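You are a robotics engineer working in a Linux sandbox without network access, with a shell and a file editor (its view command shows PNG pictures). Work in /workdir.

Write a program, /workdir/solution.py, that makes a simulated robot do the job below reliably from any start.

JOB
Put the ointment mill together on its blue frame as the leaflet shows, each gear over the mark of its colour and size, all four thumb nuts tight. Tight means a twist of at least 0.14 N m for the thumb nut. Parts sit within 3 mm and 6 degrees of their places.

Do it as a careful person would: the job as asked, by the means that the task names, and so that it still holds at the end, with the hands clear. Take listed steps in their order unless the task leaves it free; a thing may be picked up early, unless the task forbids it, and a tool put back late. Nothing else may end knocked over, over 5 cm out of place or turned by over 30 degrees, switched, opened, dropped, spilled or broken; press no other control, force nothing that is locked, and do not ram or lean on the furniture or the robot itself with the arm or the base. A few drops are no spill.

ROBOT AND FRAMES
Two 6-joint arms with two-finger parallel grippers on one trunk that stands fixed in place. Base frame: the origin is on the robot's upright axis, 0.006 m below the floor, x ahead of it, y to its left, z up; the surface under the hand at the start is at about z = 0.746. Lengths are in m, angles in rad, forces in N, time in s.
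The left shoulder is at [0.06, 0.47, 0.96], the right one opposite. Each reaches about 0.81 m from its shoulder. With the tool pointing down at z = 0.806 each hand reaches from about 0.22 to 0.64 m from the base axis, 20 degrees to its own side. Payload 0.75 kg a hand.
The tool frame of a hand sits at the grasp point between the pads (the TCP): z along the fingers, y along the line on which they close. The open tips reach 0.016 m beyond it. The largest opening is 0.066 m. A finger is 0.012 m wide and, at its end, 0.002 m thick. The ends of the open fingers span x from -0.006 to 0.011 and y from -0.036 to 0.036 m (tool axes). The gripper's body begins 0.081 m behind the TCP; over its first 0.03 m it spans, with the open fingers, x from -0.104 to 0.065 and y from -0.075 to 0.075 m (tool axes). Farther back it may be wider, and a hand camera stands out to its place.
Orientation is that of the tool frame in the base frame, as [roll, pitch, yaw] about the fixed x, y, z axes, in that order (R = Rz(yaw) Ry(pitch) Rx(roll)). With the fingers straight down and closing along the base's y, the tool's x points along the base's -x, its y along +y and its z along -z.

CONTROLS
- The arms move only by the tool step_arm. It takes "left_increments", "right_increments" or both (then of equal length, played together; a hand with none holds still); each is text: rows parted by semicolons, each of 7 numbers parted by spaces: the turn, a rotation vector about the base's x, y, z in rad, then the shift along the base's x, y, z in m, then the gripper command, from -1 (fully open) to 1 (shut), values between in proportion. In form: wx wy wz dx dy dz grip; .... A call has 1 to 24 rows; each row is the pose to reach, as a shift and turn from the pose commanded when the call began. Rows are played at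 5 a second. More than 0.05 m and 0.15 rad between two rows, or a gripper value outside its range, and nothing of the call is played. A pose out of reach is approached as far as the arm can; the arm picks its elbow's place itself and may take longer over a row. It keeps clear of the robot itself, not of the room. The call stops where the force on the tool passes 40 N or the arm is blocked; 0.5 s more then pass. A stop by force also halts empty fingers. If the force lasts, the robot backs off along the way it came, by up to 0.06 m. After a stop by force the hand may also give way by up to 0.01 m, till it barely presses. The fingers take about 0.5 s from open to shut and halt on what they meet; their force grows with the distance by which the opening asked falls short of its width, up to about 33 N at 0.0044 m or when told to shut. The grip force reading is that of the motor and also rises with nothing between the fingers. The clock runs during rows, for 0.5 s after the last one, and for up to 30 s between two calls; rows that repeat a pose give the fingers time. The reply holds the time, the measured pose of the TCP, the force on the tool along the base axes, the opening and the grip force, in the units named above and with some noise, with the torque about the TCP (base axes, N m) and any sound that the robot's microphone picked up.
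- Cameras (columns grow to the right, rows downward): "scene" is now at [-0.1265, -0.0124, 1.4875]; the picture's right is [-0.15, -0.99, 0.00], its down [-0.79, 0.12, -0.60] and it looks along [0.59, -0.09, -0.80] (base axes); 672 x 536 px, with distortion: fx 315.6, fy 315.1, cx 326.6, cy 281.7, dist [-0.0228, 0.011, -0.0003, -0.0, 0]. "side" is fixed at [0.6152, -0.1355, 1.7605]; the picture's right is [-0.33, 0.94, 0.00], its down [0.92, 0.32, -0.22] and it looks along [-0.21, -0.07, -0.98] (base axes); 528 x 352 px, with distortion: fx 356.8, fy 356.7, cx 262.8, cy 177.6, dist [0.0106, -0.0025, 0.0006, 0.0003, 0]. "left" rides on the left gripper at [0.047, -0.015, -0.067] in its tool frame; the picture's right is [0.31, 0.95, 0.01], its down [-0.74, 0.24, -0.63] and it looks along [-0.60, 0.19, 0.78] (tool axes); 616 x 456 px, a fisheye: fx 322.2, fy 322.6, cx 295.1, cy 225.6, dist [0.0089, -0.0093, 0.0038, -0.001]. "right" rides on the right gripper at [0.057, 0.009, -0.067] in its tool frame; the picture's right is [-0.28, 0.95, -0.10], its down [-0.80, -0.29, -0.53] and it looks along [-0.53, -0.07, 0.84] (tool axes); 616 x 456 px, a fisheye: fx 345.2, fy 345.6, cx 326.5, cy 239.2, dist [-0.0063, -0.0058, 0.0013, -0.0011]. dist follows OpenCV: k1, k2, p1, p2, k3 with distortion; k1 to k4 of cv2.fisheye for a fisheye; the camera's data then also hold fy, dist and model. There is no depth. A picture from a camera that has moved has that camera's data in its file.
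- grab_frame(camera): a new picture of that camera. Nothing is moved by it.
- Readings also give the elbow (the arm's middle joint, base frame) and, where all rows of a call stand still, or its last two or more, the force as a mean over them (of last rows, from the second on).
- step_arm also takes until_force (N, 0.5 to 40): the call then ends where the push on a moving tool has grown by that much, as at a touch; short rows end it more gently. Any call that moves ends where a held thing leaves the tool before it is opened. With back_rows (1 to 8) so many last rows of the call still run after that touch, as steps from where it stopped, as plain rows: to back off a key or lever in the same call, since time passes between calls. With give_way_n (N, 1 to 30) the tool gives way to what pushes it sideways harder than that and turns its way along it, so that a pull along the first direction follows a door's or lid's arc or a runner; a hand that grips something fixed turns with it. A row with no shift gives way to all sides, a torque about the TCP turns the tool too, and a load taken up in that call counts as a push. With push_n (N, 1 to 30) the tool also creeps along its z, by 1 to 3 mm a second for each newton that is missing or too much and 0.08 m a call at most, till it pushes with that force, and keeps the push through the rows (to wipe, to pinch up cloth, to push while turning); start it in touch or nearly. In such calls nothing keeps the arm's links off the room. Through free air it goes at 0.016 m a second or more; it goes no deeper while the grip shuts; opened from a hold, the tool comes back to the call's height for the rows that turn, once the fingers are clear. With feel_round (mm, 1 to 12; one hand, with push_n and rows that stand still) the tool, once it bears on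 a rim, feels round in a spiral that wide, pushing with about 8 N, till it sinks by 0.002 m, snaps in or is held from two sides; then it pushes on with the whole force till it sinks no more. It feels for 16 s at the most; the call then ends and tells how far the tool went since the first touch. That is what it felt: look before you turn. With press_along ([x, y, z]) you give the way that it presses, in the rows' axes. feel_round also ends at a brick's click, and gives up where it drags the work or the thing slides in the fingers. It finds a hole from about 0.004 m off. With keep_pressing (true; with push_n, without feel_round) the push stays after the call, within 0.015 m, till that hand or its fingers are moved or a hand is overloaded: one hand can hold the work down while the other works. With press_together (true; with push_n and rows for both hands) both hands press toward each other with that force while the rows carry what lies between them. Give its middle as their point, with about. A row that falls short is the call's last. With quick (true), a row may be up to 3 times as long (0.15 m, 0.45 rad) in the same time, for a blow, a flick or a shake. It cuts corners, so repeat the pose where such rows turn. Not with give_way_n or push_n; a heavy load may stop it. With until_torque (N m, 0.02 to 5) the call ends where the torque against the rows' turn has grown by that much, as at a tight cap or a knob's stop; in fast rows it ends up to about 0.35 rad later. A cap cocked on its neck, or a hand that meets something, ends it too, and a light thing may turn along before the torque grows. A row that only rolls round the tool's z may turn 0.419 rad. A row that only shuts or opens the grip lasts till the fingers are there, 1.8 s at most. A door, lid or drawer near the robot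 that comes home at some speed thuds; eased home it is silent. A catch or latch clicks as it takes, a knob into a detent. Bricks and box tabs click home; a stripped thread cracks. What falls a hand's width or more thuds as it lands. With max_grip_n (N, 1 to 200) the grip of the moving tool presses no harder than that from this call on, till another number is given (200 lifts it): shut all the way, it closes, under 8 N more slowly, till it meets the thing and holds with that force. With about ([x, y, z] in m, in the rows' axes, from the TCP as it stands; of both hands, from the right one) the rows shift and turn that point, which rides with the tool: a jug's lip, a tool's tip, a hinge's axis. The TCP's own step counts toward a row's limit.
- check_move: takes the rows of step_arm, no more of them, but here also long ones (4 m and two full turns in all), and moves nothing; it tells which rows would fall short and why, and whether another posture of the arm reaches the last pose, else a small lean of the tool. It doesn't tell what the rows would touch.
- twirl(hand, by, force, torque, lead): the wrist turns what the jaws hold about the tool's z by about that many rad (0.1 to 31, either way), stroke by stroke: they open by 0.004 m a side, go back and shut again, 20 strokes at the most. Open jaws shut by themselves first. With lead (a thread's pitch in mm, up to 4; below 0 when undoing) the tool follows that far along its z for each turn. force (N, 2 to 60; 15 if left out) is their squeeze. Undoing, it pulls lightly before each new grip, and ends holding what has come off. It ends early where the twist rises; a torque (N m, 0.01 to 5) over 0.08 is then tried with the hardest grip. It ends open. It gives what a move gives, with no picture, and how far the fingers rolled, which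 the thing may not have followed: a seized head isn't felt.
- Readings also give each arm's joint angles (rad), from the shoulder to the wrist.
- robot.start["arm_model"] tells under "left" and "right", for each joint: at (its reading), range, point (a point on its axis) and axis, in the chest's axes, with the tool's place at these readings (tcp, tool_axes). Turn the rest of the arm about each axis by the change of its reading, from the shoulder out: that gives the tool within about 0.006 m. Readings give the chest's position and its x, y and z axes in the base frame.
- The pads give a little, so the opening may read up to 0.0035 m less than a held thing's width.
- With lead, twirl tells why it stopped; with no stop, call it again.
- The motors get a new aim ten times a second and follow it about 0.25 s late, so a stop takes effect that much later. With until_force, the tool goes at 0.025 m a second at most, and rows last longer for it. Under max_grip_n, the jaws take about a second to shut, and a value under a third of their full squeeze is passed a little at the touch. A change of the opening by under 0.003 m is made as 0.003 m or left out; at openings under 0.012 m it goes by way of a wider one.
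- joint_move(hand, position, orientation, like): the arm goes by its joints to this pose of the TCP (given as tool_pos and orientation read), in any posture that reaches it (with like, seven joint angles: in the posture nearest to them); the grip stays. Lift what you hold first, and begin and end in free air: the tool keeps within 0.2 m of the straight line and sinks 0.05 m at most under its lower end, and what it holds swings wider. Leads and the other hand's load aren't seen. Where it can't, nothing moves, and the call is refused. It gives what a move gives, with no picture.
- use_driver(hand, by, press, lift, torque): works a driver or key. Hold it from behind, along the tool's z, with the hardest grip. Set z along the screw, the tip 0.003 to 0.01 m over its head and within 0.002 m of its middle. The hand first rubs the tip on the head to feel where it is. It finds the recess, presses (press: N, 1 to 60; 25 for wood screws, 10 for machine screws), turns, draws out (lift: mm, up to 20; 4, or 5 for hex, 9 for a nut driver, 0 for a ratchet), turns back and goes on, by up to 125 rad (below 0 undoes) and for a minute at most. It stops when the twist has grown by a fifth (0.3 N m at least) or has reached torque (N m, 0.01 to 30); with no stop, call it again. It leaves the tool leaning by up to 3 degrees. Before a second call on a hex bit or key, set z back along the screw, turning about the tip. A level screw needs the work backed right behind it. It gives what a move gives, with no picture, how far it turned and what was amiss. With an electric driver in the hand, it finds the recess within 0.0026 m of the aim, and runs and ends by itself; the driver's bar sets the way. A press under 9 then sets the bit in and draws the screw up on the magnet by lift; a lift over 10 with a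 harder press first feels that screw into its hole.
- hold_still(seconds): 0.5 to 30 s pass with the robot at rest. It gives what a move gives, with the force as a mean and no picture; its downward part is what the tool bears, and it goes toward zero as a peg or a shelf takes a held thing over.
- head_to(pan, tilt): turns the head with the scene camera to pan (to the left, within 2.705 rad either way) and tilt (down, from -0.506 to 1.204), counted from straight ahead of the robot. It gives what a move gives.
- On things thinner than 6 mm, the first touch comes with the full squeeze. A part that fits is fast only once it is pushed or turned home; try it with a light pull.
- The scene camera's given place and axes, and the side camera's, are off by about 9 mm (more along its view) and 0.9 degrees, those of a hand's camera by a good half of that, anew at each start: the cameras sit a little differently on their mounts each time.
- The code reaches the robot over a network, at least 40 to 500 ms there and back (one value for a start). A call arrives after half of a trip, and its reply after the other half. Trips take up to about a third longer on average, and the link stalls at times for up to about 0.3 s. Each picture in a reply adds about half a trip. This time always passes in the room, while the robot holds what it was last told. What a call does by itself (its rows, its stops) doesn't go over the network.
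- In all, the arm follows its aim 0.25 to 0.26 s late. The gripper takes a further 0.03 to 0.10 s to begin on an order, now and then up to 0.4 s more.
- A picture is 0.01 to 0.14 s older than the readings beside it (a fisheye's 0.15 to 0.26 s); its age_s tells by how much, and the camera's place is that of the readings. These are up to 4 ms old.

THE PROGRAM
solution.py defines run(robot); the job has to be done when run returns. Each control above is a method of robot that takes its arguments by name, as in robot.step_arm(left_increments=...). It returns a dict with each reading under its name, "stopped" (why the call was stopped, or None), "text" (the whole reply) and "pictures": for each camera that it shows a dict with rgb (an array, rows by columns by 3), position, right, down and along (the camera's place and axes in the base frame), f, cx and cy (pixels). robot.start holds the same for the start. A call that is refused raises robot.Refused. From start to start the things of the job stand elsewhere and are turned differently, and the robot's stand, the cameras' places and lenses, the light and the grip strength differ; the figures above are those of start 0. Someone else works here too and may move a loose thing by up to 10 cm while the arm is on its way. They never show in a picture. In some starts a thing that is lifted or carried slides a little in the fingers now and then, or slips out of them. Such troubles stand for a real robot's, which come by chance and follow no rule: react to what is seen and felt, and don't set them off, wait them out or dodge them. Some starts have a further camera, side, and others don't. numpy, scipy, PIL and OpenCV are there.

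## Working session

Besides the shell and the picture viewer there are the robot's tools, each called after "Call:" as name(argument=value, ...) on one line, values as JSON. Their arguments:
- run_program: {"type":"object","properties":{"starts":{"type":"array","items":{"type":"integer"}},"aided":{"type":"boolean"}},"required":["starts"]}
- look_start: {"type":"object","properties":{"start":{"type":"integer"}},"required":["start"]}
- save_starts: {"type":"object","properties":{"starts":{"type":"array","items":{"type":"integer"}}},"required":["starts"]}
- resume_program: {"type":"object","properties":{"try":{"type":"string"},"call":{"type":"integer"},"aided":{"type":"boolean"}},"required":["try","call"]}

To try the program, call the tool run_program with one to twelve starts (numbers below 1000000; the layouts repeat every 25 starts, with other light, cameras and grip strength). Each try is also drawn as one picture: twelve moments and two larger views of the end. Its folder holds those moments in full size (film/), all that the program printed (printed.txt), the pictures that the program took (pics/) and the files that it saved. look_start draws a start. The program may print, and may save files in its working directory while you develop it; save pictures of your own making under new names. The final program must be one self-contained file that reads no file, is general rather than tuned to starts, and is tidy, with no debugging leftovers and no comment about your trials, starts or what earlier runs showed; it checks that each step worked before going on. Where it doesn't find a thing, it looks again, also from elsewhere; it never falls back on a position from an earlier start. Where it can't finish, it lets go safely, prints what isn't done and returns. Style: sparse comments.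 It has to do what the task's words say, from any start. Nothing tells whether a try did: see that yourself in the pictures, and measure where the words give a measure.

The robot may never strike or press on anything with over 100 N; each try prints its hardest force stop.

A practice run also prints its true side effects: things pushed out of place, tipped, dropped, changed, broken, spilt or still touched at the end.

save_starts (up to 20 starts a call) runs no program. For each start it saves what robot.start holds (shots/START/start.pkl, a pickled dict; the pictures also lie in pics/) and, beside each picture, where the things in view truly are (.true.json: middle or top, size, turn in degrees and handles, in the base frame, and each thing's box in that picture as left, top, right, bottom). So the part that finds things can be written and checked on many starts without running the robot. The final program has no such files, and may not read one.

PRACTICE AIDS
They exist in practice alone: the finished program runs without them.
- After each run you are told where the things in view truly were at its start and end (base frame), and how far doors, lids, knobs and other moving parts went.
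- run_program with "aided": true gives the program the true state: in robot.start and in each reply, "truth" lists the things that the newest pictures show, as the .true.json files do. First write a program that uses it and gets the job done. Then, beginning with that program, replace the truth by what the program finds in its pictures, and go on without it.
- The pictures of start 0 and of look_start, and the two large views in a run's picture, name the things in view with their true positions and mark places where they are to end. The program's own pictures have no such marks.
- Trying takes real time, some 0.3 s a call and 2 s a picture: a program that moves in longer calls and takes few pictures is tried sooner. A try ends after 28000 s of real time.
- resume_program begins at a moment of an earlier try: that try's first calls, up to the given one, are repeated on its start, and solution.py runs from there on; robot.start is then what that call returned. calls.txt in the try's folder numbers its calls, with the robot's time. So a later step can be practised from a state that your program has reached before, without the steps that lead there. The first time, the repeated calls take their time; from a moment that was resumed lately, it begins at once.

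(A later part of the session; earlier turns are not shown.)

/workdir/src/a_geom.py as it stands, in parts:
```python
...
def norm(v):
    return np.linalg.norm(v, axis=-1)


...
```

Call:
run_program(starts=[250,251,252,253,254,255,256,257])

```text
start 250: the program ran to its end; ended at 1770 s after 1210 calls; force stops 1, the hardest at 40 N; side effects: none; picture: runs/033_start250/film.png
truly, at the start (base frame, m): mill frame middle [0.499, -0.168, 0.81], turned -109.0 degrees; drive roller middle [0.61, 0.077, 0.784], turned -94.0 degrees; feed roller middle [0.492, 0.092, 0.783], turned -94.0 degrees; outlet roller middle [0.55, 0.073, 0.786], turned -94.0 degrees; clamp bar middle [0.595, -0.354, 0.756], turned -94.0 degrees; gear guard middle [0.57, -0.433, 0.803], turned -94.0 degrees; clamp bar middle [0.544, -0.392, 0.756], turned -91.0 degrees; gear guard middle [0.525, -0.488, 0.803], turned 89.0 degrees; hopper middle [0.319, -0.372, 0.766], turned -107.0 degrees; outlet chute middle [0.413, -0.332, 0.78], turned -3.0 degrees; catch pot middle [0.305, -0.049, 0.761], turned -65.0 degrees; thumb nut middle [0.312, 0.009, 0.753], turned -159.0 degrees; thumb nut middle [0.425, 0.017, 0.753], turned 169.0 degrees; thumb nut middle [0.334, 0.055, 0.753], turned -168.0 degrees; thumb nut middle [0.421, 0.107, 0.753], turned -163.0 degrees; roller cradle middle [0.55, 0.08, 0.759], turned -94.0 degrees
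truly, at the end (base frame, m): mill frame middle [0.304, -0.091, 0.81], turned -95.0 degrees; drive roller middle [0.333, -0.094, 0.828], turned -95.0 degrees; feed roller middle [0.37, -0.089, 0.827], turned -95.0 degrees; outlet roller middle [0.298, -0.096, 0.83], turned -95.0 degrees; clamp bar middle [0.329, -0.152, 0.863], turned -95.0 degrees; gear guard middle [0.327, -0.176, 0.815], turned -95.0 degrees; clamp bar middle [0.339, -0.034, 0.863], turned -95.0 degrees; gear guard middle [0.341, -0.011, 0.815], turned 85.0 degrees; hopper middle [0.352, -0.094, 0.867], turned -95.0 degrees; outlet chute middle [0.257, -0.087, 0.792], turned -96.0 degrees; catch pot middle [0.221, -0.083, 0.772], turned -121.0 degrees; thumb nut middle [0.394, -0.158, 0.872], turned -21.0 degrees; thumb nut middle [0.263, -0.147, 0.872], turned -93.0 degrees; thumb nut middle [0.404, -0.04, 0.872], turned -166.0 degrees; thumb nut middle [0.273, -0.029, 0.872], turned -169.0 degrees; epidermis block middle [0.416, -0.554, 0.755], turned -43.0 degrees
The mill is together and its four thumb nuts are tight.

start 251: the program ran to its end; ended at 1612 s after 1215 calls; force stops 0; side effects: none; picture: runs/033_start251/film.png
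truly, at the start (base frame, m): mill frame middle [0.504, -0.147, 0.799], turned -98.0 degrees; drive roller middle [0.674, 0.094, 0.774], turned -102.0 degrees; feed roller middle [0.563, 0.125, 0.774], turned -102.0 degrees; outlet roller middle [0.617, 0.099, 0.776], turned -102.0 degrees; clamp bar middle [0.598, -0.314, 0.747], turned -82.0 degrees; gear guard middle [0.545, -0.446, 0.793], turned -100.0 degrees; clamp bar middle [0.613, -0.38, 0.747], turned -77.0 degrees; gear guard middle [0.592, -0.518, 0.793], turned 73.0 degrees; hopper middle [0.283, -0.289, 0.757], turned -87.0 degrees; outlet chute middle [0.438, -0.338, 0.771], turned 9.0 degrees; catch pot middle [0.357, -0.072, 0.752], turned -90.0 degrees; thumb nut middle [0.392, 0.158, 0.745], turned 166.0 degrees; thumb nut middle [0.338, 0.069, 0.745], turned -143.0 degrees; thumb nut middle [0.397, 0.096, 0.745], turned 167.0 degrees; thumb nut middle [0.421, 0.04, 0.745], turned 140.0 degrees; epidermis block middle [0.372, -0.532, 0.746], turned -111.0 degrees
truly, at the end (base frame, m): mill frame middle [0.324, -0.089, 0.799], turned -90.0 degrees; drive roller middle [0.353, -0.09, 0.817], turned -90.0 degrees; feed roller middle [0.387, -0.083, 0.816], turned -91.0 degrees; outlet roller middle [0.319, -0.095, 0.819], turned -90.0 degrees; clamp bar middle [0.353, -0.146, 0.851], turned -90.0 degrees; gear guard middle [0.353, -0.169, 0.804], turned -90.0 degrees; clamp bar middle [0.353, -0.031, 0.851], turned -90.0 degrees; gear guard middle [0.354, -0.009, 0.804], turned 90.0 degrees; hopper middle [0.371, -0.088, 0.855], turned 90.0 degrees; outlet chute middle [0.279, -0.089, 0.782], turned -90.0 degrees; catch pot middle [0.243, -0.089, 0.763], turned 179.0 degrees; thumb nut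 middle [0.289, -0.146, 0.86], turned -90.0 degrees; thumb nut middle [0.289, -0.031, 0.86], turned -158.0 degrees; thumb nut middle [0.417, -0.147, 0.86], turned -145.0 degrees; thumb nut middle [0.417, -0.032, 0.86], turned 105.0 degrees; epidermis block middle [0.372, -0.532, 0.746], turned -111.0 degrees
The mill is together and its four thumb nuts are tight.

start 252: the program ran to its end; ended at 2090 s after 1343 calls; force stops 0; side effects: none; picture: runs/033_start252/film.png
truly, at the start (base frame, m): mill frame middle [0.608, -0.068, 0.796], turned -88.0 degrees; drive roller middle [0.692, 0.149, 0.771], turned 91.0 degrees; feed roller middle [0.576, 0.154, 0.77], turned -89.0 degrees; outlet roller middle [0.634, 0.141, 0.772], turned -90.0 degrees; clamp bar middle [0.58, -0.22, 0.743], turned -88.0 degrees; gear guard middle [0.576, -0.305, 0.79], turned -101.0 degrees; clamp bar middle [0.508, -0.255, 0.743], turned -89.0 degrees; gear guard middle [0.67, -0.391, 0.79], turned 84.0 degrees; hopper middle [0.381, -0.259, 0.753], turned -88.0 degrees; outlet chute middle [0.383, -0.141, 0.767], turned -10.0 degrees; catch pot middle [0.477, 0.152, 0.748], turned -104.0 degrees; thumb nut middle [0.315, 0.213, 0.741], turned -168.0 degrees; thumb nut middle [0.454, 0.239, 0.741], turned 148.0 degrees; thumb nut middle [0.391, 0.127, 0.741], turned -160.0 degrees; thumb nut middle [0.512, 0.224, 0.741], turned 155.0 degrees; roller cradle middle [0.634, 0.148, 0.747], turned -89.0 degrees
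truly, at the end (base frame, m): mill frame middle [0.306, -0.028, 0.796], turned -91.0 degrees; drive roller middle [0.335, -0.03, 0.814], turned -91.0 degrees; feed roller middle [0.37, -0.023, 0.813], turned -91.0 degrees; outlet roller middle [0.3, -0.034, 0.815], turned -91.0 degrees; clamp bar middle [0.337, 0.03, 0.848], turned -91.0 degrees; gear guard middle [0.333, -0.11, 0.801], turned -91.0 degrees; clamp bar middle [0.334, -0.086, 0.848], turned -91.0 degrees; gear guard middle [0.336, 0.052, 0.801], turned 89.0 degrees; hopper middle [0.353, -0.028, 0.852], turned -91.0 degrees; outlet chute middle [0.26, -0.027, 0.779], turned -91.0 degrees; catch pot middle [0.225, -0.027, 0.759], turned 104.0 degrees; thumb nut middle [0.269, -0.085, 0.857], turned 117.0 degrees; thumb nut middle [0.4, 0.028, 0.857], turned 104.0 degrees; thumb nut middle [0.272, 0.03, 0.857], turned 9.0 degrees; thumb nut middle [0.398, -0.088, 0.857], turned -44.0 degrees; epidermis block middle [0.442, -0.447, 0.742], turned -94.0 degrees
The mill is together and its four thumb nuts are tight.

start 253: the program ran to its end; ended at 2332 s after 1373 calls; force stops 0; side effects: none; picture: runs/033_start253/film.png
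truly, at the start (base frame, m): mill frame middle [0.58, -0.146, 0.799], turned -97.0 degrees; drive roller middle [0.693, 0.117, 0.773], turned -80.0 degrees; feed roller middle [0.575, 0.104, 0.773], turned -80.0 degrees; outlet roller middle [0.636, 0.1, 0.775], turned -80.0 degrees; clamp bar middle [0.491, -0.27, 0.745], turned -105.0 degrees; gear guard middle [0.597, -0.386, 0.792], turned -86.0 degrees; clamp bar middle [0.596, -0.325, 0.745], turned -80.0 degrees; gear guard middle [0.611, -0.467, 0.792], turned 93.0 degrees; hopper middle [0.402, -0.365, 0.755], turned -103.0 degrees; outlet chute middle [0.321, -0.236, 0.77], turned -37.0 degrees; catch pot middle [0.392, 0.035, 0.75], turned -85.0 degrees; thumb nut middle [0.377, 0.149, 0.743], turned 155.0 degrees; thumb nut middle [0.422, 0.219, 0.743], turned 155.0 degrees; thumb nut middle [0.468, 0.177, 0.743], turned 151.0 degrees; thumb nut middle [0.439, 0.103, 0.743], turned 144.0 degrees; roller cradle middle [0.635, 0.107, 0.749], turned -80.0 degrees
truly, at the end (base frame, m): mill frame middle [0.3, -0.035, 0.799], turned -94.0 degrees; drive roller middle [0.33, -0.038, 0.817], turned -94.0 degrees; feed roller middle [0.365, -0.031, 0.816], turned -94.0 degrees; outlet roller middle [0.293, -0.042, 0.819], turned -94.0 degrees; clamp bar middle [0.334, 0.022, 0.851], turned -94.0 degrees; gear guard middle [0.325, -0.119, 0.804], turned -94.0 degrees; clamp bar middle [0.326, -0.095, 0.851], turned -94.0 degrees; gear guard middle [0.335, 0.045, 0.804], turned 86.0 degrees; hopper middle [0.348, -0.037, 0.856], turned -94.0 degrees; outlet chute middle [0.253, -0.032, 0.781], turned -94.0 degrees; catch pot middle [0.217, -0.03, 0.762], turned 150.0 degrees; thumb nut middle [0.398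, 0.018, 0.861], turned -60.0 degrees; thumb nut middle [0.26, -0.092, 0.861], turned 113.0 degrees; thumb nut middle [0.391, -0.1, 0.861], turned 87.0 degrees; thumb nut middle [0.268, 0.026, 0.861], turned -19.0 degrees; epidermis block middle [0.384, -0.495, 0.744], turned -90.0 degrees
The mill is together and its four thumb nuts are tight.

start 254: the program ran to its end; ended at 1998 s after 1155 calls; force stops 0; side effects: none; picture: runs/033_start254/film.png
truly, at the start (base frame, m): mill frame middle [0.524, -0.017, 0.803], turned -93.0 degrees; drive roller middle [0.667, 0.185, 0.776], turned -100.0 degrees; feed roller middle [0.547, 0.214, 0.776], turned -100.0 degrees; outlet roller middle [0.605, 0.188, 0.778], turned -100.0 degrees; clamp bar middle [0.564, -0.158, 0.747], turned -87.0 degrees; gear guard middle [0.585, -0.298, 0.797], turned -75.0 degrees; clamp bar middle [0.547, -0.219, 0.747], turned -79.0 degrees; gear guard middle [0.633, -0.343, 0.797], turned 95.0 degrees; hopper middle [0.351, -0.234, 0.757], turned -120.0 degrees; outlet chute middle [0.331, -0.08, 0.773], turned 16.0 degrees; catch pot middle [0.354, 0.101, 0.752], turned -124.0 degrees; thumb nut middle [0.293, 0.192, 0.744], turned 177.0 degrees; thumb nut middle [0.388, 0.286, 0.744], turned -133.0 degrees; thumb nut middle [0.329, 0.216, 0.744], turned -148.0 degrees; thumb nut middle [0.45, 0.173, 0.744], turned 153.0 degrees; roller cradle middle [0.607, 0.196, 0.751], turned -100.0 degrees
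truly, at the end (base frame, m): mill frame middle [0.305, -0.029, 0.803], turned -91.0 degrees; drive roller middle [0.336, -0.031, 0.822], turned -91.0 degrees; feed roller middle [0.373, -0.024, 0.822], turned -91.0 degrees; outlet roller middle [0.299, -0.037, 0.824], turned -91.0 degrees; clamp bar middle [0.336, -0.091, 0.859], turned -91.0 degrees; gear guard middle [0.335, -0.116, 0.809], turned -91.0 degrees; clamp bar middle [0.338, 0.033, 0.859], turned -91.0 degrees; gear guard middle [0.338, 0.057, 0.809], turned 89.0 degrees; hopper middle [0.356, -0.029, 0.863], turned -91.0 degrees; outlet chute middle [0.257, -0.028, 0.785], turned -90.0 degrees; catch pot middle [0.219, -0.029, 0.764], turned 105.0 degrees; thumb nut middle [0.268, 0.033, 0.869], turned 146.0 degrees; thumb nut middle [0.404, -0.092, 0.869], turned 14.0 degrees; thumb nut middle [0.267, -0.091, 0.869], turned 119.0 degrees; thumb nut middle [0.406, 0.031, 0.869], turned 104.0 degrees; fat block middle [0.423, -0.49, 0.753], turned -132.0 degrees
The mill is together and its four thumb nuts are tight.

start 255: the program ran to its end; ended at 2063 s after 1241 calls; force stops 0; side effects: none; picture: runs/033_start255/film.png
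truly, at the start (base frame, m): mill frame middle [0.517, -0.033, 0.812], turned -86.0 degrees; drive roller middle [0.626, 0.208, 0.787], turned -93.0 degrees; feed roller middle [0.511, 0.22, 0.786], turned -93.0 degrees; outlet roller middle [0.568, 0.204, 0.789], turned -93.0 degrees; clamp bar middle [0.578, -0.191, 0.759], turned -94.0 degrees; gear guard middle [0.6, -0.292, 0.806], turned -85.0 degrees; clamp bar middle [0.609, -0.247, 0.759], turned -91.0 degrees; gear guard middle [0.653, -0.345, 0.806], turned 89.0 degrees; hopper middle [0.391, -0.27, 0.769], turned -70.0 degrees; outlet chute middle [0.447, -0.195, 0.783], turned 16.0 degrees; catch pot middle [0.347, 0.069, 0.764], turned -73.0 degrees; thumb nut middle [0.363, 0.315, 0.757], turned 168.0 degrees; thumb nut middle [0.416, 0.285, 0.757], turned 156.0 degrees; thumb nut middle [0.323, 0.153, 0.757], turned -137.0 degrees; thumb nut middle [0.394, 0.125, 0.757], turned -160.0 degrees; epidermis block middle [0.432, -0.429, 0.759], turned -95.0 degrees
truly, at the end (base frame, m): mill frame middle [0.297, -0.026, 0.812], turned -89.0 degrees; drive roller middle [0.325, -0.026, 0.829], turned -89.0 degrees; feed roller middle [0.36, -0.017, 0.829], turned -89.0 degrees; outlet roller middle [0.291, -0.034, 0.831], turned -88.0 degrees; clamp bar middle [0.327, -0.083, 0.863], turned -89.0 degrees; gear guard middle [0.327, -0.106, 0.817], turned -89.0 degrees; clamp bar middle [0.325, 0.033, 0.863], turned -89.0 degrees; gear guard middle [0.324, 0.055, 0.817], turned 91.0 degrees; hopper middle [0.343, -0.025, 0.868], turned -89.0 degrees; outlet chute middle [0.251, -0.027, 0.795], turned -88.0 degrees; catch pot middle [0.216, -0.029, 0.776], turned 157.0 degrees; thumb nut middle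 [0.391, -0.082, 0.873], turned 100.0 degrees; thumb nut middle [0.263, -0.085, 0.873], turned -8.0 degrees; thumb nut middle [0.388, 0.033, 0.873], turned 82.0 degrees; thumb nut middle [0.26, 0.03, 0.873], turned -68.0 degrees; epidermis block middle [0.432, -0.429, 0.759], turned -95.0 degrees
The mill is together and its four thumb nuts are tight.

start 256: the program ran to its end; ended at 1726 s after 1287 calls; force stops 0; side effects: none; picture: runs/033_start256/film.png
truly, at the start (base frame, m): mill frame middle [0.56, -0.125, 0.802], turned -90.0 degrees; drive roller middle [0.662, 0.08, 0.777], turned -91.0 degrees; feed roller middle [0.547, 0.09, 0.777], turned -91.0 degrees; outlet roller middle [0.604, 0.075, 0.779], turned -91.0 degrees; clamp bar middle [0.612, -0.276, 0.75], turned -76.0 degrees; gear guard middle [0.577, -0.392, 0.796], turned -72.0 degrees; clamp bar middle [0.598, -0.326, 0.75], turned -80.0 degrees; gear guard middle [0.595, -0.449, 0.796], turned 101.0 degrees; hopper middle [0.405, -0.365, 0.759], turned -123.0 degrees; outlet chute middle [0.375, -0.233, 0.774], turned 2.0 degrees; catch pot middle [0.388, -0.031, 0.755], turned -93.0 degrees; thumb nut middle [0.521, 0.202, 0.747], turned 152.0 degrees; thumb nut middle [0.35, 0.125, 0.747], turned 175.0 degrees; thumb nut middle [0.405, 0.064, 0.747], turned 171.0 degrees; thumb nut middle [0.468, 0.12, 0.747], turned 174.0 degrees; roller cradle middle [0.604, 0.082, 0.753], turned -91.0 degrees
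truly, at the end (base frame, m): mill frame middle [0.308, -0.093, 0.802], turned -89.0 degrees; drive roller middle [0.337, -0.094, 0.82], turned -89.0 degrees; feed roller middle [0.371, -0.085, 0.819], turned -89.0 degrees; outlet roller middle [0.303, -0.1, 0.822], turned -88.0 degrees; clamp bar middle [0.338, -0.149, 0.854], turned -89.0 degrees; gear guard middle [0.339, -0.173, 0.807], turned -89.0 degrees; clamp bar middle [0.336, -0.034, 0.854], turned -89.0 degrees; gear guard middle [0.335, -0.012, 0.807], turned 91.0 degrees; hopper middle [0.355, -0.091, 0.858], turned -89.0 degrees; outlet chute middle [0.262, -0.094, 0.785], turned -89.0 degrees; catch pot middle [0.227, -0.094, 0.766], turned -163.0 degrees; thumb nut middle [0.4, -0.034, 0.863], turned -128.0 degrees; thumb nut middle [0.402, -0.149, 0.863], turned -83.0 degrees; thumb nut middle [0.271, -0.036, 0.863], turned 13.0 degrees; thumb nut middle [0.274, -0.152, 0.863], turned 88.0 degrees; epidermis block middle [0.498, -0.522, 0.749], turned -121.0 degrees
The mill is together and its four thumb nuts are tight.

start 257: the program ran to its end; ended at 1870 s after 1238 calls; force stops 0; side effects: none; picture: runs/033_start257/film.png
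truly, at the start (base frame, m): mill frame middle [0.518, -0.072, 0.813], turned -94.0 degrees; drive roller middle [0.652, 0.138, 0.787], turned -81.0 degrees; feed roller middle [0.533, 0.125, 0.786], turned -81.0 degrees; outlet roller middle [0.594, 0.121, 0.789], turned -81.0 degrees; clamp bar middle [0.587, -0.205, 0.759], turned -87.0 degrees; gear guard middle [0.555, -0.356, 0.807], turned -96.0 degrees; clamp bar middle [0.589, -0.313, 0.759], turned -94.0 degrees; gear guard middle [0.602, -0.405, 0.807], turned 97.0 degrees; hopper middle [0.33, -0.367, 0.769], turned -92.0 degrees; outlet chute middle [0.386, -0.229, 0.784], turned 4.0 degrees; catch pot middle [0.362, -0.028, 0.764], turned -141.0 degrees; thumb nut middle [0.364, 0.178, 0.756], turned -154.0 degrees; thumb nut middle [0.388, 0.264, 0.756], turned 154.0 degrees; thumb nut middle [0.404, 0.169, 0.756], turned -171.0 degrees; thumb nut middle [0.473, 0.086, 0.756], turned 172.0 degrees; roller cradle middle [0.593, 0.128, 0.762], turned -81.0 degrees
truly, at the end (base frame, m): mill frame middle [0.307, -0.091, 0.813], turned -89.0 degrees; drive roller middle [0.337, -0.091, 0.831], turned -89.0 degrees; feed roller middle [0.372, -0.082, 0.831], turned -89.0 degrees; outlet roller middle [0.302, -0.098, 0.833], turned -89.0 degrees; clamp bar middle [0.338, -0.15, 0.866], turned -89.0 degrees; gear guard middle [0.339, -0.174, 0.818], turned -89.0 degrees; clamp bar middle [0.336, -0.03, 0.866], turned -89.0 degrees; gear guard middle [0.336, -0.007, 0.818], turned 91.0 degrees; hopper middle [0.354, -0.089, 0.871], turned -89.0 degrees; outlet chute middle [0.26, -0.092, 0.795], turned -89.0 degrees; catch pot middle [0.223, -0.093, 0.775], turned 107.0 degrees; thumb nut middle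 [0.27, -0.032, 0.876], turned 32.0 degrees; thumb nut middle [0.271, -0.151, 0.876], turned 152.0 degrees; thumb nut middle [0.403, -0.03, 0.876], turned -11.0 degrees; thumb nut middle [0.404, -0.149, 0.876], turned 118.0 degrees; epidermis block middle [0.414, -0.435, 0.757], turned -49.0 degrees
The mill is together and its four thumb nuts are tight.
```

```bash
cd /workdir && cat > dev/chk.py <<'EOF'
# lines: start | frame x y z yaw ; kind x y z yaw ; ...   (mm)
import sys,numpy as np
np.set_printoptions(precision=1,suppress=True,linewidth=200)
R={}
for l in open(sys.argv[1]):
    n,rest=l.split('|'); P=[p.split() for p in rest.split(';')]; F=np.array(P[0][1:],float)
    P=[(p[0],np.array(p[1:],float)) for p in P[1:]]
    N=np.array([p[:2] for k,p in P if k=='n']); s=np.linalg.norm(N-N.mean(0),axis=1).mean()/np.hypot(62,69)
    a=np.radians(F[3]); M=np.array([[np.cos(a),np.sin(a),0],[-np.sin(a),np.cos(a),0],[0,0,1]]); R[n]={}
    for k,p in P:
        q=M@(p[:3]-F[:3])/s; key=k+('+-'[int(q[0]<0)] if k in 'bgn' else '')+('rf'[int(q[1]<30)] if k=='n' else '')
        R[n][key]=np.r_[q,((p[3]-F[3]+90)%(180 if k=='h' else 360)-90) if len(p)>3 else 0,s]
med={k:np.median([r[k] for r in R.values()],0) for k in next(iter(R.values()))}
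for k,v in med.items(): print(k,v[:4],end='; ')
print()
for n,r in R.items():
    d={k:np.linalg.norm(r[k][:3]-med[k][:3])*r[k][4] for k in med}; k=max(d,key=d.get)
    print(n,len(r),'parts; worst',k,'%.1f mm'%d[k],'worst turn %.0f'%max(abs(r[k][3]-med[k][3]) for k in med),'nut heights',np.array([(r[k][2]-med[k][2]) for k in med if k[0]=='n']))
EOF
cat > tmp/end.txt <<'EOF'
250|F 304 -91 810 -95;d 333 -94 828 -95;f 370 -89 827 -95;o 298 -96 830 -95;b 329 -152 863 -95;g 327 -176 815 -95;b 339 -34 863 -95;g 341 -11 815 85;h 352 -94 867 -95;c 257 -87 792 -96;p 221 -83 772;n 394 -158 872;n 263 -147 872;n 404 -40 872;n 273 -29 872
251|F 324 -89 799 -90;d 353 -90 817 -90;f 387 -83 816 -91;o 319 -95 819 -90;b 353 -146 851 -90;g 353 -169 804 -90;b 353 -31 851 -90;g 354 -9 804 90;h 371 -88 855 90;c 279 -89 782 -90;p 243 -89 763;n 289 -146 860;n 289 -31 860;n 417 -147 860;n 417 -32 860
252|F 306 -28 796 -91;d 335 -30 814 -91;f 370 -23 813 -91;o 300 -34 815 -91;b 337 30 848 -91;g 333 -110 801 -91;b 334 -86 848 -91;g 336 52 801 89;h 353 -28 852 -91;c 260 -27 779 -91;p 225 -27 759;n 269 -85 857;n 400 28 857;n 272 30 857;n 398 -88 857
253|F 300 -35 799 -94;d 330 -38 817 -94;f 365 -31 816 -94;o 293 -42 819 -94;b 334 22 851 -94;g 325 -119 804 -94;b 326 -95 851 -94;g 335 45 804 86;h 348 -37 856 -94;c 253 -32 781 -94;p 217 -30 762;n 398 18 861;n 260 -92 861;n 391 -100 861;n 268 26 861
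254|F 305 -29 803 -91;d 336 -31 822 -91;f 373 -24 822 -91;o 299 -37 824 -91;b 336 -91 859 -91;g 335 -116 809 -91;b 338 33 859 -91;g 338 57 809 89;h 356 -29 863 -91;c 257 -28 785 -90;p 219 -29 764;n 268 33 869;n 404 -92 869;n 267 -91 869;n 406 31 869
255|F 297 -26 812 -89;d 325 -26 829 -89;f 360 -17 829 -89;o 291 -34 831 -88;b 327 -83 863 -89;g 327 -106 817 -89;b 325 33 863 -89;g 324 55 817 91;h 343 -25 868 -89;c 251 -27 795 -88;p 216 -29 776;n 391 -82 873;n 263 -85 873;n 388 33 873;n 260 30 873
256|F 308 -93 802 -89;d 337 -94 820 -89;f 371 -85 819 -89;o 303 -100 822 -88;b 338 -149 854 -89;g 339 -173 807 -89;b 336 -34 854 -89;g 335 -12 807 91;h 355 -91 858 -89;c 262 -94 785 -89;p 227 -94 766;n 400 -34 863;n 402 -149 863;n 271 -36 863;n 274 -152 863
257|F 307 -91 813 -89;d 337 -91 831 -89;f 372 -82 831 -89;o 302 -98 833 -89;b 338 -150 866 -89;g 339 -174 818 -89;b 336 -30 866 -89;g 336 -7 818 91;h 354 -89 871 -89;c 260 -92 795 -89;p 223 -93 775;n 270 -32 876;n 271 -151 876;n 403 -30 876;n 404 -149 876
EOF
python3 dev/chk.py tmp/end.txt; ls runs/033_start250; sed -n '1000,1003p' runs/033_start250/calls.txt | cut -c1-300; grep -il "stop\|left the tool" runs/033_*/calls.txt
```

```text
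d [ 1.  31.2 19.   0. ]; f [-7.8 68.  18.3  0. ]; o [ 7.3 -5.8 21.   0. ]; b+ [61.6 31.3 55.7  0. ]; g+ [86.7 31.7  5.4  0. ]; b- [-62.8  31.3  55.7   0. ]; g- [-86.7  31.1   5.4 180. ]; h [-1.2 50.5 60.2  0. ]; c [  0.2 -49.4 -18.3   0. ]; p [  0.5 -87.3 -39.    0. ]; n+r [ 62.  100.2  65.5   0. ]; n+f [ 62.5 -37.7  65.5   0. ]; n-r [-61.9  99.9  65.5   0. ]; n-f [-61.8 -38.1  65.5   0. ]; 
250 14 parts; worst o 1.5 mm worst turn 1 nut heights [-0.5 -0.5 -0.5 -0.5]
251 14 parts; worst g- 1.2 mm worst turn 1 nut heights [0.3 0.3 0.3 0.3]
252 14 parts; worst g+ 1.3 mm worst turn 0 nut heights [-0. -0. -0. -0.]
253 14 parts; worst n-r 1.2 mm worst turn 0 nut heights [-0.2 -0.2 -0.2 -0.2]
254 14 parts; worst f 1.7 mm worst turn 1 nut heights [0.8 0.8 0.8 0.8]
255 14 parts; worst o 1.4 mm worst turn 1 nut heights [0.3 0.3 0.3 0.3]
256 14 parts; worst p 1.0 mm worst turn 1 nut heights [-0. -0. -0. -0.]
257 14 parts; worst h 1.5 mm worst turn 0 nut heights [0. 0. 0. 0.]
calls.txt
film
film.png
pics
printed.txt
solution.py
1000 1456.5 s step_arm
1001 1457.7 s hold_still
1002 1457.9 s grab_frame
1003 1459.5 s step_arm
```

View /workdir/runs/033_start253/film.png

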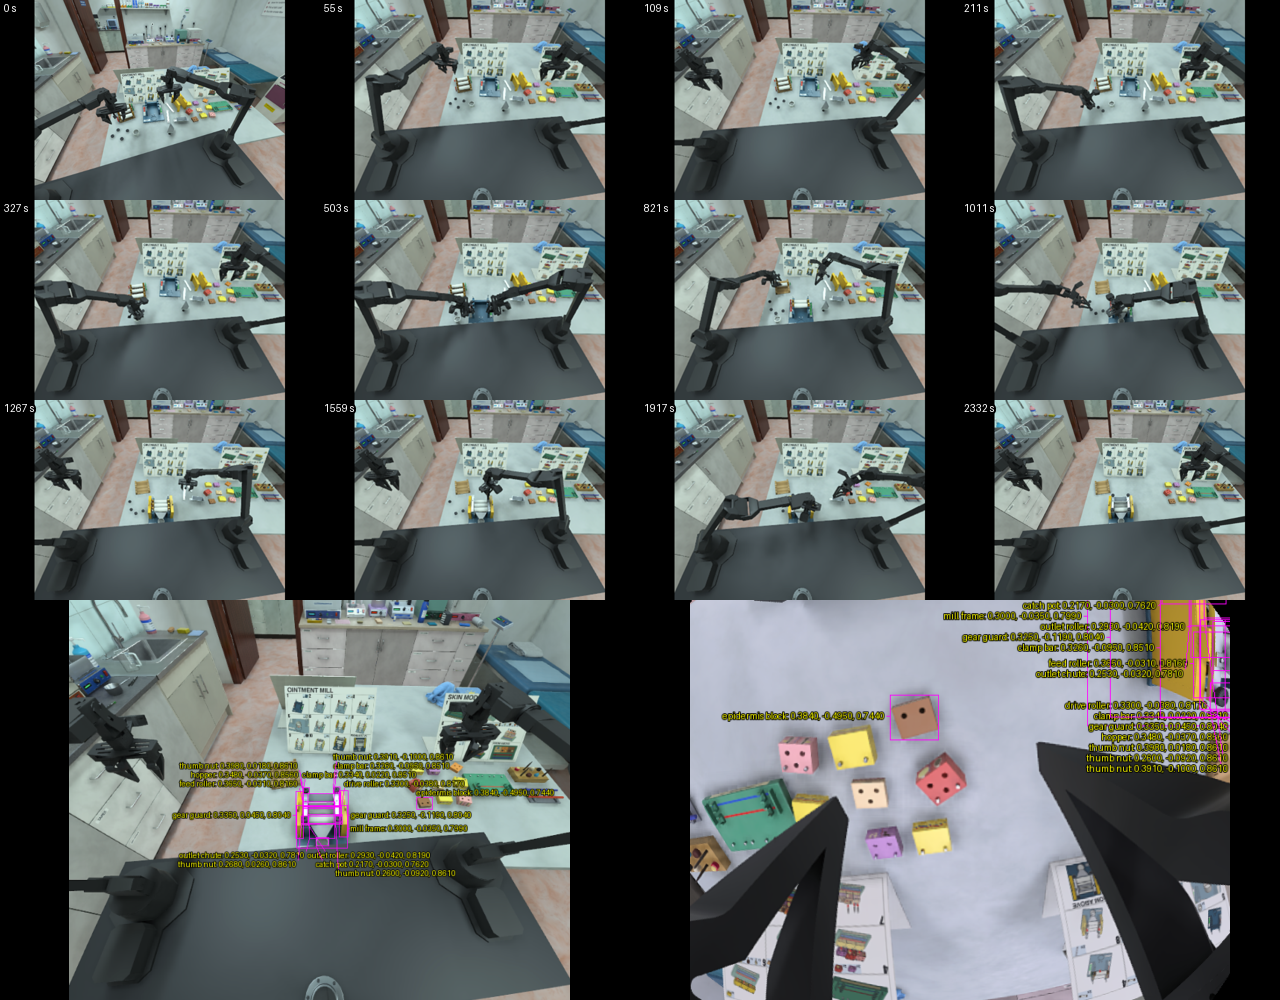

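Call:
run_program(starts=[258,259,260,261,262,263,264,267])

```text
start 258: the program ran to its end; ended at 1550 s after 1039 calls; force stops 0; side effects: none; picture: runs/034_start258/film.png
truly, at the start (base frame, m): mill frame middle [0.483, -0.031, 0.811], turned -98.0 degrees; drive roller middle [0.649, 0.214, 0.784], turned -92.0 degrees; feed roller middle [0.525, 0.225, 0.783], turned -92.0 degrees; outlet roller middle [0.587, 0.208, 0.786], turned -92.0 degrees; clamp bar middle [0.602, -0.177, 0.754], turned -86.0 degrees; gear guard middle [0.608, -0.284, 0.804], turned -76.0 degrees; clamp bar middle [0.59, -0.224, 0.754], turned -85.0 degrees; gear guard middle [0.693, -0.355, 0.804], turned 82.0 degrees; hopper middle [0.428, -0.301, 0.765], turned -123.0 degrees; outlet chute middle [0.451, -0.199, 0.78], turned 4.0 degrees; catch pot middle [0.427, 0.135, 0.76], turned -55.0 degrees; thumb nut middle [0.355, 0.286, 0.752], turned -156.0 degrees; thumb nut middle [0.358, 0.174, 0.752], turned 169.0 degrees; thumb nut middle [0.321, 0.119, 0.752], turned 175.0 degrees; thumb nut middle [0.415, 0.239, 0.752], turned -151.0 degrees; epidermis block middle [0.403, -0.434, 0.752], turned -59.0 degrees
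truly, at the end (base frame, m): mill frame middle [0.324, -0.032, 0.811], turned -86.0 degrees; drive roller middle [0.356, -0.03, 0.83], turned -86.0 degrees; feed roller middle [0.391, -0.02, 0.829], turned -86.0 degrees; outlet roller middle [0.319, -0.041, 0.832], turned -86.0 degrees; clamp bar middle [0.36, -0.091, 0.866], turned -86.0 degrees; gear guard middle [0.362, -0.116, 0.816], turned -86.0 degrees; clamp bar middle [0.352, 0.033, 0.866], turned -86.0 degrees; gear guard middle [0.35, 0.057, 0.816], turned 94.0 degrees; hopper middle [0.375, -0.027, 0.871], turned -86.0 degrees; outlet chute middle [0.276, -0.035, 0.792], turned -86.0 degrees; catch pot middle [0.238, -0.038, 0.772], turned -21.0 degrees; thumb nut middle [0.291, -0.096, 0.876], turned -2.0 degrees; thumb nut middle [0.42, 0.037, 0.876], turned 130.0 degrees; thumb nut middle [0.282, 0.027, 0.876], turned -44.0 degrees; thumb nut middle [0.428, -0.087, 0.876], turned 70.0 degrees; epidermis block middle [0.403, -0.434, 0.752], turned -59.0 degrees
The mill is together and its four thumb nuts are tight.

start 259: the program ran to its end; ended at 1670 s after 1236 calls; force stops 2, the hardest at 40 N; side effects: none; picture: runs/034_start259/film.png
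truly, at the start (base frame, m): mill frame middle [0.51, -0.201, 0.802], turned -103.0 degrees; drive roller middle [0.595, 0.073, 0.777], turned -99.0 degrees; feed roller middle [0.481, 0.098, 0.777], turned -99.0 degrees; outlet roller middle [0.536, 0.075, 0.779], turned -99.0 degrees; clamp bar middle [0.561, -0.341, 0.75], turned -106.0 degrees; gear guard middle [0.534, -0.451, 0.796], turned -78.0 degrees; clamp bar middle [0.569, -0.395, 0.75], turned -99.0 degrees; gear guard middle [0.559, -0.507, 0.796], turned 85.0 degrees; hopper middle [0.359, -0.446, 0.76], turned -109.0 degrees; outlet chute middle [0.342, -0.323, 0.774], turned -15.0 degrees; catch pot middle [0.391, -0.028, 0.755], turned -61.0 degrees; thumb nut middle [0.278, 0.027, 0.747], turned 180.0 degrees; thumb nut middle [0.311, 0.063, 0.747], turned -177.0 degrees; thumb nut middle [0.316, -0.017, 0.747], turned 177.0 degrees; thumb nut middle [0.459, -0.015, 0.747], turned -173.0 degrees; roller cradle middle [0.537, 0.082, 0.753], turned -99.0 degrees
truly, at the end (base frame, m): mill frame middle [0.369, -0.119, 0.802], turned -94.0 degrees; drive roller middle [0.398, -0.122, 0.82], turned -94.0 degrees; feed roller middle [0.432, -0.116, 0.82], turned -94.0 degrees; outlet roller middle [0.363, -0.127, 0.822], turned -94.0 degrees; clamp bar middle [0.393, -0.179, 0.854], turned -94.0 degrees; gear guard middle [0.392, -0.202, 0.808], turned -94.0 degrees; clamp bar middle [0.402, -0.064, 0.854], turned -94.0 degrees; gear guard middle [0.404, -0.04, 0.808], turned 86.0 degrees; hopper middle [0.416, -0.122, 0.858], turned -94.0 degrees; outlet chute middle [0.324, -0.116, 0.785], turned -95.0 degrees; catch pot middle [0.288, -0.112, 0.766], turned -135.0 degrees; thumb nut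 middle [0.338, -0.059, 0.864], turned -93.0 degrees; thumb nut middle [0.458, -0.184, 0.864], turned 53.0 degrees; thumb nut middle [0.466, -0.068, 0.864], turned 63.0 degrees; thumb nut middle [0.329, -0.174, 0.864], turned 76.0 degrees; epidermis block middle [0.413, -0.579, 0.749], turned -64.0 degrees
The mill is together and its four thumb nuts are tight.

start 260: the program ran to its end; ended at 2214 s after 1463 calls; force stops 1, the hardest at 40 N; side effects: none; picture: runs/034_start260/film.png
truly, at the start (base frame, m): mill frame middle [0.494, -0.155, 0.811], turned -102.0 degrees; drive roller middle [0.578, 0.07, 0.786], turned -106.0 degrees; feed roller middle [0.468, 0.11, 0.785], turned -106.0 degrees; outlet roller middle [0.52, 0.08, 0.787], turned -106.0 degrees; clamp bar middle [0.539, -0.313, 0.758], turned -84.0 degrees; gear guard middle [0.575, -0.435, 0.805], turned -100.0 degrees; clamp bar middle [0.533, -0.358, 0.758], turned -91.0 degrees; gear guard middle [0.544, -0.495, 0.805], turned 102.0 degrees; hopper middle [0.311, -0.458, 0.768], turned -71.0 degrees; outlet chute middle [0.334, -0.311, 0.782], turned 8.0 degrees; catch pot middle [0.356, 0.015, 0.763], turned -90.0 degrees; thumb nut middle [0.262, 0.077, 0.755], turned -166.0 degrees; thumb nut middle [0.395, 0.139, 0.755], turned -173.0 degrees; thumb nut middle [0.267, -0.058, 0.755], turned -164.0 degrees; thumb nut middle [0.36, -0.066, 0.755], turned 140.0 degrees; roller cradle middle [0.522, 0.087, 0.762], turned -106.0 degrees
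truly, at the end (base frame, m): mill frame middle [0.302, -0.09, 0.811], turned -96.0 degrees; drive roller middle [0.331, -0.094, 0.829], turned -96.0 degrees; feed roller middle [0.366, -0.089, 0.828], turned -95.0 degrees; outlet roller middle [0.296, -0.096, 0.831], turned -96.0 degrees; clamp bar middle [0.338, -0.035, 0.863], turned -95.0 degrees; gear guard middle [0.323, -0.175, 0.816], turned -96.0 degrees; clamp bar middle [0.326, -0.151, 0.863], turned -95.0 degrees; gear guard middle [0.339, -0.012, 0.816], turned 84.0 degrees; hopper middle [0.35, -0.094, 0.868], turned 84.0 degrees; outlet chute middle [0.256, -0.086, 0.794], turned -97.0 degrees; catch pot middle [0.221, -0.082, 0.774], turned 149.0 degrees; thumb nut middle [0.272, -0.029, 0.873], turned -83.0 degrees; thumb nut middle [0.39, -0.158, 0.873], turned -125.0 degrees; thumb nut middle [0.261, -0.145, 0.873], turned -23.0 degrees; thumb nut middle [0.402, -0.042, 0.873], turned -142.0 degrees; epidermis block middle [0.37, -0.602, 0.757], turned -124.0 degrees
The mill is together and its four thumb nuts are tight.

start 261: the program ran to its end; ended at 1978 s after 1168 calls; force stops 0; side effects: none; picture: runs/034_start261/film.png
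truly, at the start (base frame, m): mill frame middle [0.498, -0.108, 0.796], turned -94.0 degrees; drive roller middle [0.669, 0.134, 0.77], turned -98.0 degrees; feed roller middle [0.548, 0.157, 0.769], turned -98.0 degrees; outlet roller middle [0.607, 0.135, 0.772], turned -98.0 degrees; clamp bar middle [0.589, -0.254, 0.741], turned -102.0 degrees; gear guard middle [0.585, -0.373, 0.79], turned -87.0 degrees; clamp bar middle [0.565, -0.305, 0.741], turned -108.0 degrees; gear guard middle [0.54, -0.424, 0.79], turned 80.0 degrees; hopper middle [0.393, -0.373, 0.751], turned -81.0 degrees; outlet chute middle [0.383, -0.248, 0.766], turned -4.0 degrees; catch pot middle [0.379, 0.048, 0.746], turned -95.0 degrees; thumb nut middle [0.335, 0.128, 0.738], turned -165.0 degrees; thumb nut middle [0.396, 0.214, 0.738], turned 160.0 degrees; thumb nut middle [0.422, 0.171, 0.738], turned -169.0 degrees; thumb nut middle [0.449, 0.102, 0.738], turned 162.0 degrees; roller cradle middle [0.608, 0.142, 0.745], turned -98.0 degrees
truly, at the end (base frame, m): mill frame middle [0.311, -0.104, 0.796], turned -91.0 degrees; drive roller middle [0.341, -0.105, 0.815], turned -91.0 degrees; feed roller middle [0.378, -0.097, 0.815], turned -91.0 degrees; outlet roller middle [0.305, -0.112, 0.817], turned -91.0 degrees; clamp bar middle [0.341, -0.165, 0.851], turned -91.0 degrees; gear guard middle [0.34, -0.19, 0.802], turned -91.0 degrees; clamp bar middle [0.343, -0.042, 0.851], turned -91.0 degrees; gear guard middle [0.343, -0.018, 0.802], turned 89.0 degrees; hopper middle [0.36, -0.103, 0.856], turned -91.0 degrees; outlet chute middle [0.262, -0.103, 0.778], turned -91.0 degrees; catch pot middle [0.225, -0.101, 0.758], turned -50.0 degrees; thumb nut middle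 [0.408, -0.167, 0.861], turned -45.0 degrees; thumb nut middle [0.272, -0.164, 0.861], turned 106.0 degrees; thumb nut middle [0.274, -0.042, 0.861], turned -27.0 degrees; thumb nut middle [0.411, -0.044, 0.861], turned -30.0 degrees; epidermis block middle [0.416, -0.494, 0.74], turned -95.0 degrees
The mill is together and its four thumb nuts are tight.

start 262: the program ran to its end; ended at 1926 s after 1229 calls; force stops 0; side effects: none; picture: runs/034_start262/film.png
truly, at the start (base frame, m): mill frame middle [0.469, -0.146, 0.813], turned -100.0 degrees; drive roller middle [0.628, 0.102, 0.787], turned -81.0 degrees; feed roller middle [0.51, 0.091, 0.786], turned -81.0 degrees; outlet roller middle [0.571, 0.086, 0.789], turned -81.0 degrees; clamp bar middle [0.545, -0.297, 0.759], turned -91.0 degrees; gear guard middle [0.494, -0.4, 0.807], turned -82.0 degrees; clamp bar middle [0.537, -0.338, 0.759], turned -88.0 degrees; gear guard middle [0.546, -0.458, 0.807], turned 87.0 degrees; hopper middle [0.321, -0.421, 0.769], turned -87.0 degrees; outlet chute middle [0.361, -0.31, 0.784], turned -18.0 degrees; catch pot middle [0.344, 0.006, 0.764], turned -87.0 degrees; thumb nut middle [0.291, 0.121, 0.756], turned -140.0 degrees; thumb nut middle [0.392, 0.167, 0.756], turned -168.0 degrees; thumb nut middle [0.362, 0.098, 0.756], turned -175.0 degrees; thumb nut middle [0.422, 0.045, 0.756], turned 157.0 degrees; dermis block middle [0.488, -0.53, 0.771], turned -88.0 degrees
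truly, at the end (base frame, m): mill frame middle [0.301, -0.094, 0.813], turned -91.0 degrees; drive roller middle [0.331, -0.095, 0.831], turned -91.0 degrees; feed roller middle [0.366, -0.087, 0.831], turned -91.0 degrees; outlet roller middle [0.295, -0.1, 0.833], turned -91.0 degrees; clamp bar middle [0.332, -0.034, 0.866], turned -91.0 degrees; gear guard middle [0.33, -0.178, 0.818], turned -91.0 degrees; clamp bar middle [0.33, -0.153, 0.866], turned -91.0 degrees; gear guard middle [0.333, -0.011, 0.818], turned 89.0 degrees; hopper middle [0.349, -0.094, 0.871], turned -91.0 degrees; outlet chute middle [0.254, -0.093, 0.795], turned -91.0 degrees; catch pot middle [0.218, -0.092, 0.775], turned -18.0 degrees; thumb nut middle [0.396, -0.155, 0.876], turned 80.0 degrees; thumb nut middle [0.263, -0.153, 0.876], turned -178.0 degrees; thumb nut middle [0.265, -0.033, 0.876], turned 44.0 degrees; thumb nut middle [0.398, -0.036, 0.876], turned 92.0 degrees; epidermis block middle [0.38, -0.535, 0.757], turned -113.0 degrees
The mill is together and its four thumb nuts are tight.

start 263: the program ran to its end; ended at 1821 s after 1129 calls; force stops 0; side effects: none; picture: runs/034_start263/film.png
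truly, at the start (base frame, m): mill frame middle [0.512, -0.064, 0.806], turned -87.0 degrees; drive roller middle [0.652, 0.131, 0.781], turned -106.0 degrees; feed roller middle [0.541, 0.169, 0.78], turned -105.0 degrees; outlet roller middle [0.594, 0.14, 0.783], turned -106.0 degrees; clamp bar middle [0.601, -0.19, 0.753], turned -87.0 degrees; gear guard middle [0.672, -0.335, 0.8], turned -113.0 degrees; clamp bar middle [0.585, -0.264, 0.753], turned -90.0 degrees; gear guard middle [0.622, -0.39, 0.8], turned 73.0 degrees; hopper middle [0.396, -0.36, 0.763], turned -78.0 degrees; outlet chute middle [0.438, -0.241, 0.778], turned -21.0 degrees; catch pot middle [0.319, 0.082, 0.758], turned -122.0 degrees; thumb nut middle [0.293, 0.13, 0.751], turned 174.0 degrees; thumb nut middle [0.332, 0.199, 0.751], turned 168.0 degrees; thumb nut middle [0.371, 0.132, 0.751], turned -163.0 degrees; thumb nut middle [0.443, 0.097, 0.751], turned 176.0 degrees; roller cradle middle [0.596, 0.147, 0.757], turned -106.0 degrees
truly, at the end (base frame, m): mill frame middle [0.302, -0.081, 0.806], turned -89.0 degrees; drive roller middle [0.332, -0.082, 0.824], turned -89.0 degrees; feed roller middle [0.366, -0.072, 0.824], turned -89.0 degrees; outlet roller middle [0.296, -0.087, 0.826], turned -89.0 degrees; clamp bar middle [0.333, -0.138, 0.859], turned -89.0 degrees; gear guard middle [0.333, -0.162, 0.811], turned -89.0 degrees; clamp bar middle [0.331, -0.022, 0.859], turned -89.0 degrees; gear guard middle [0.33, 0.001, 0.811], turned 91.0 degrees; hopper middle [0.35, -0.079, 0.863], turned -89.0 degrees; outlet chute middle [0.256, -0.082, 0.789], turned -89.0 degrees; catch pot middle [0.22, -0.082, 0.769], turned 109.0 degrees; thumb nut middle [0.397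, -0.138, 0.868], turned 41.0 degrees; thumb nut middle [0.395, -0.021, 0.868], turned 176.0 degrees; thumb nut middle [0.267, -0.14, 0.868], turned 168.0 degrees; thumb nut middle [0.265, -0.023, 0.868], turned 86.0 degrees; fat block middle [0.417, -0.529, 0.76], turned -33.0 degrees
The mill is together and its four thumb nuts are tight.

start 264: the program ran to its end; ended at 1402 s after 391 calls; force stops 0; side effects: none; picture: runs/034_start264/film.png
truly, at the start (base frame, m): mill frame middle [0.516, -0.033, 0.809], turned -108.0 degrees; drive roller middle [0.621, 0.218, 0.782], turned -86.0 degrees; feed roller middle [0.497, 0.217, 0.782], turned -86.0 degrees; outlet roller middle [0.56, 0.207, 0.784], turned -86.0 degrees; clamp bar middle [0.519, -0.182, 0.753], turned -96.0 degrees; gear guard middle [0.53, -0.301, 0.803], turned -93.0 degrees; clamp bar middle [0.548, -0.24, 0.753], turned -96.0 degrees; gear guard middle [0.501, -0.369, 0.803], turned 79.0 degrees; hopper middle [0.309, -0.268, 0.764], turned -69.0 degrees; outlet chute middle [0.358, -0.158, 0.779], turned -8.0 degrees; catch pot middle [0.326, 0.034, 0.759], turned -137.0 degrees; thumb nut middle [0.327, 0.244, 0.751], turned -134.0 degrees; thumb nut middle [0.428, 0.306, 0.751], turned 150.0 degrees; thumb nut middle [0.305, 0.176, 0.751], turned -156.0 degrees; thumb nut middle [0.362, 0.173, 0.751], turned 146.0 degrees; epidermis block middle [0.361, -0.383, 0.752], turned -150.0 degrees
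truly, at the end (base frame, m): mill frame middle [0.516, -0.033, 0.809], turned -108.0 degrees; drive roller middle [0.621, 0.218, 0.782], turned -86.0 degrees; feed roller middle [0.497, 0.217, 0.782], turned -86.0 degrees; outlet roller middle [0.56, 0.207, 0.784], turned -86.0 degrees; clamp bar middle [0.519, -0.182, 0.753], turned -96.0 degrees; gear guard middle [0.53, -0.301, 0.803], turned -93.0 degrees; clamp bar middle [0.548, -0.24, 0.753], turned -96.0 degrees; gear guard middle [0.501, -0.369, 0.803], turned 79.0 degrees; hopper middle [0.309, -0.268, 0.764], turned -69.0 degrees; outlet chute middle [0.358, -0.158, 0.779], turned -8.0 degrees; catch pot middle [0.326, 0.034, 0.759], turned -137.0 degrees; thumb nut middle [0.327, 0.244, 0.751], turned -134.0 degrees; thumb nut middle [0.428, 0.306, 0.751], turned 150.0 degrees; thumb nut middle [0.305, 0.176, 0.751], turned -156.0 degrees; thumb nut middle [0.362, 0.173, 0.751], turned 146.0 degrees; fat block middle [0.359, -0.505, 0.759], turned -87.0 degrees
Giving up: a clamp bar is not to be found.
Not done: fit the drive roller, fit the feed roller, fit the outlet roller, fit the pot, fit the chute, fit the guard, fit the guard, fit the clamp bar, fit the clamp bar, fit the thumb nut, fit the thumb nut, fit the thumb nut, fit the thumb nut, fit the hopper.

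start 267: the program ran to its end; ended at 1969 s after 1092 calls; force stops 0; side effects: none; picture: runs/034_start267/film.png
truly, at the start (base frame, m): mill frame middle [0.507, -0.092, 0.806], turned -100.0 degrees; drive roller middle [0.623, 0.148, 0.779], turned -105.0 degrees; feed roller middle [0.506, 0.186, 0.779], turned -104.0 degrees; outlet roller middle [0.562, 0.156, 0.781], turned -104.0 degrees; clamp bar middle [0.549, -0.235, 0.75], turned -94.0 degrees; gear guard middle [0.607, -0.359, 0.8], turned -98.0 degrees; clamp bar middle [0.541, -0.292, 0.75], turned -102.0 degrees; gear guard middle [0.562, -0.41, 0.8], turned 60.0 degrees; hopper middle [0.385, -0.37, 0.761], turned -63.0 degrees; outlet chute middle [0.401, -0.245, 0.776], turned 9.0 degrees; catch pot middle [0.302, -0.006, 0.756], turned -65.0 degrees; thumb nut middle [0.271, 0.101, 0.748], turned -162.0 degrees; thumb nut middle [0.337, 0.137, 0.748], turned -155.0 degrees; thumb nut middle [0.348, 0.187, 0.748], turned 144.0 degrees; thumb nut middle [0.418, 0.108, 0.748], turned 161.0 degrees; roller cradle middle [0.563, 0.163, 0.754], turned -104.0 degrees
truly, at the end (base frame, m): mill frame middle [0.312, -0.09, 0.806], turned -92.0 degrees; drive roller middle [0.342, -0.092, 0.825], turned -92.0 degrees; feed roller middle [0.38, -0.084, 0.824], turned -92.0 degrees; outlet roller middle [0.306, -0.098, 0.827], turned -92.0 degrees; clamp bar middle [0.345, -0.03, 0.861], turned -92.0 degrees; gear guard middle [0.34, -0.178, 0.812], turned -92.0 degrees; clamp bar middle [0.341, -0.153, 0.861], turned -92.0 degrees; gear guard middle [0.345, -0.005, 0.812], turned 88.0 degrees; hopper middle [0.361, -0.091, 0.866], turned 88.0 degrees; outlet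 chute middle [0.263, -0.089, 0.788], turned -92.0 degrees; catch pot middle [0.226, -0.088, 0.767], turned -179.0 degrees; thumb nut middle [0.276, -0.028, 0.871], turned 147.0 degrees; thumb nut middle [0.409, -0.155, 0.871], turned 136.0 degrees; thumb nut middle [0.272, -0.151, 0.871], turned -106.0 degrees; thumb nut middle [0.413, -0.032, 0.871], turned 157.0 degrees; epidermis block middle [0.415, -0.491, 0.748], turned -94.0 degrees
The mill is together and its four thumb nuts are tight.
```

```bash
cd /workdir; ls runs/034_start264/pics | grep png | head -50 | tr '\n' ' '; ls runs/034_start264/pics | wc -l; cat runs/034_start264/pics/$(ls runs/034_start264/pics | grep json | sed -n 20p) | head -c 700
```

```text
000_left.png 000_right.png 000_scene.png 000_side.png 008_scene.png 012_left.png 016_left.png 020_left.png 024_left.png 028_left.png 032_left.png 036_left.png 040_left.png 045_right.png 049_right.png 053_right.png 057_right.png 061_right.png 066_right.png 071_right.png 075_right.png 080_left.png 083_left.png 088_left.png 092_left.png 095_left.png 100_left.png 104_left.png 107_left.png 112_left.png 116_left.png 119_left.png 124_left.png 128_right.png 131_right.png 136_right.png 140_right.png 143_right.png 147_right.png 151_left.png 154_left.png 159_left.png 162_left.png 166_left.png 170_left.png 174_right.png 177_right.png 181_right.png 185_right.png 188_right.png 246
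{"position": [0.3933, -0.3563, 1.0682], "right": [-0.0306, 0.9906, 0.1334], "down": [0.6766, -0.0777, 0.7323], "along": [0.7357, 0.1127, -0.6678], "f": 322.4, "cx": 298.8, "cy": 232.2, "fy": 322.8, "dist": [0.0214, 0.0049, -0.0015, -0.0015], "model": "fisheye", "age_s": 0.225}
```

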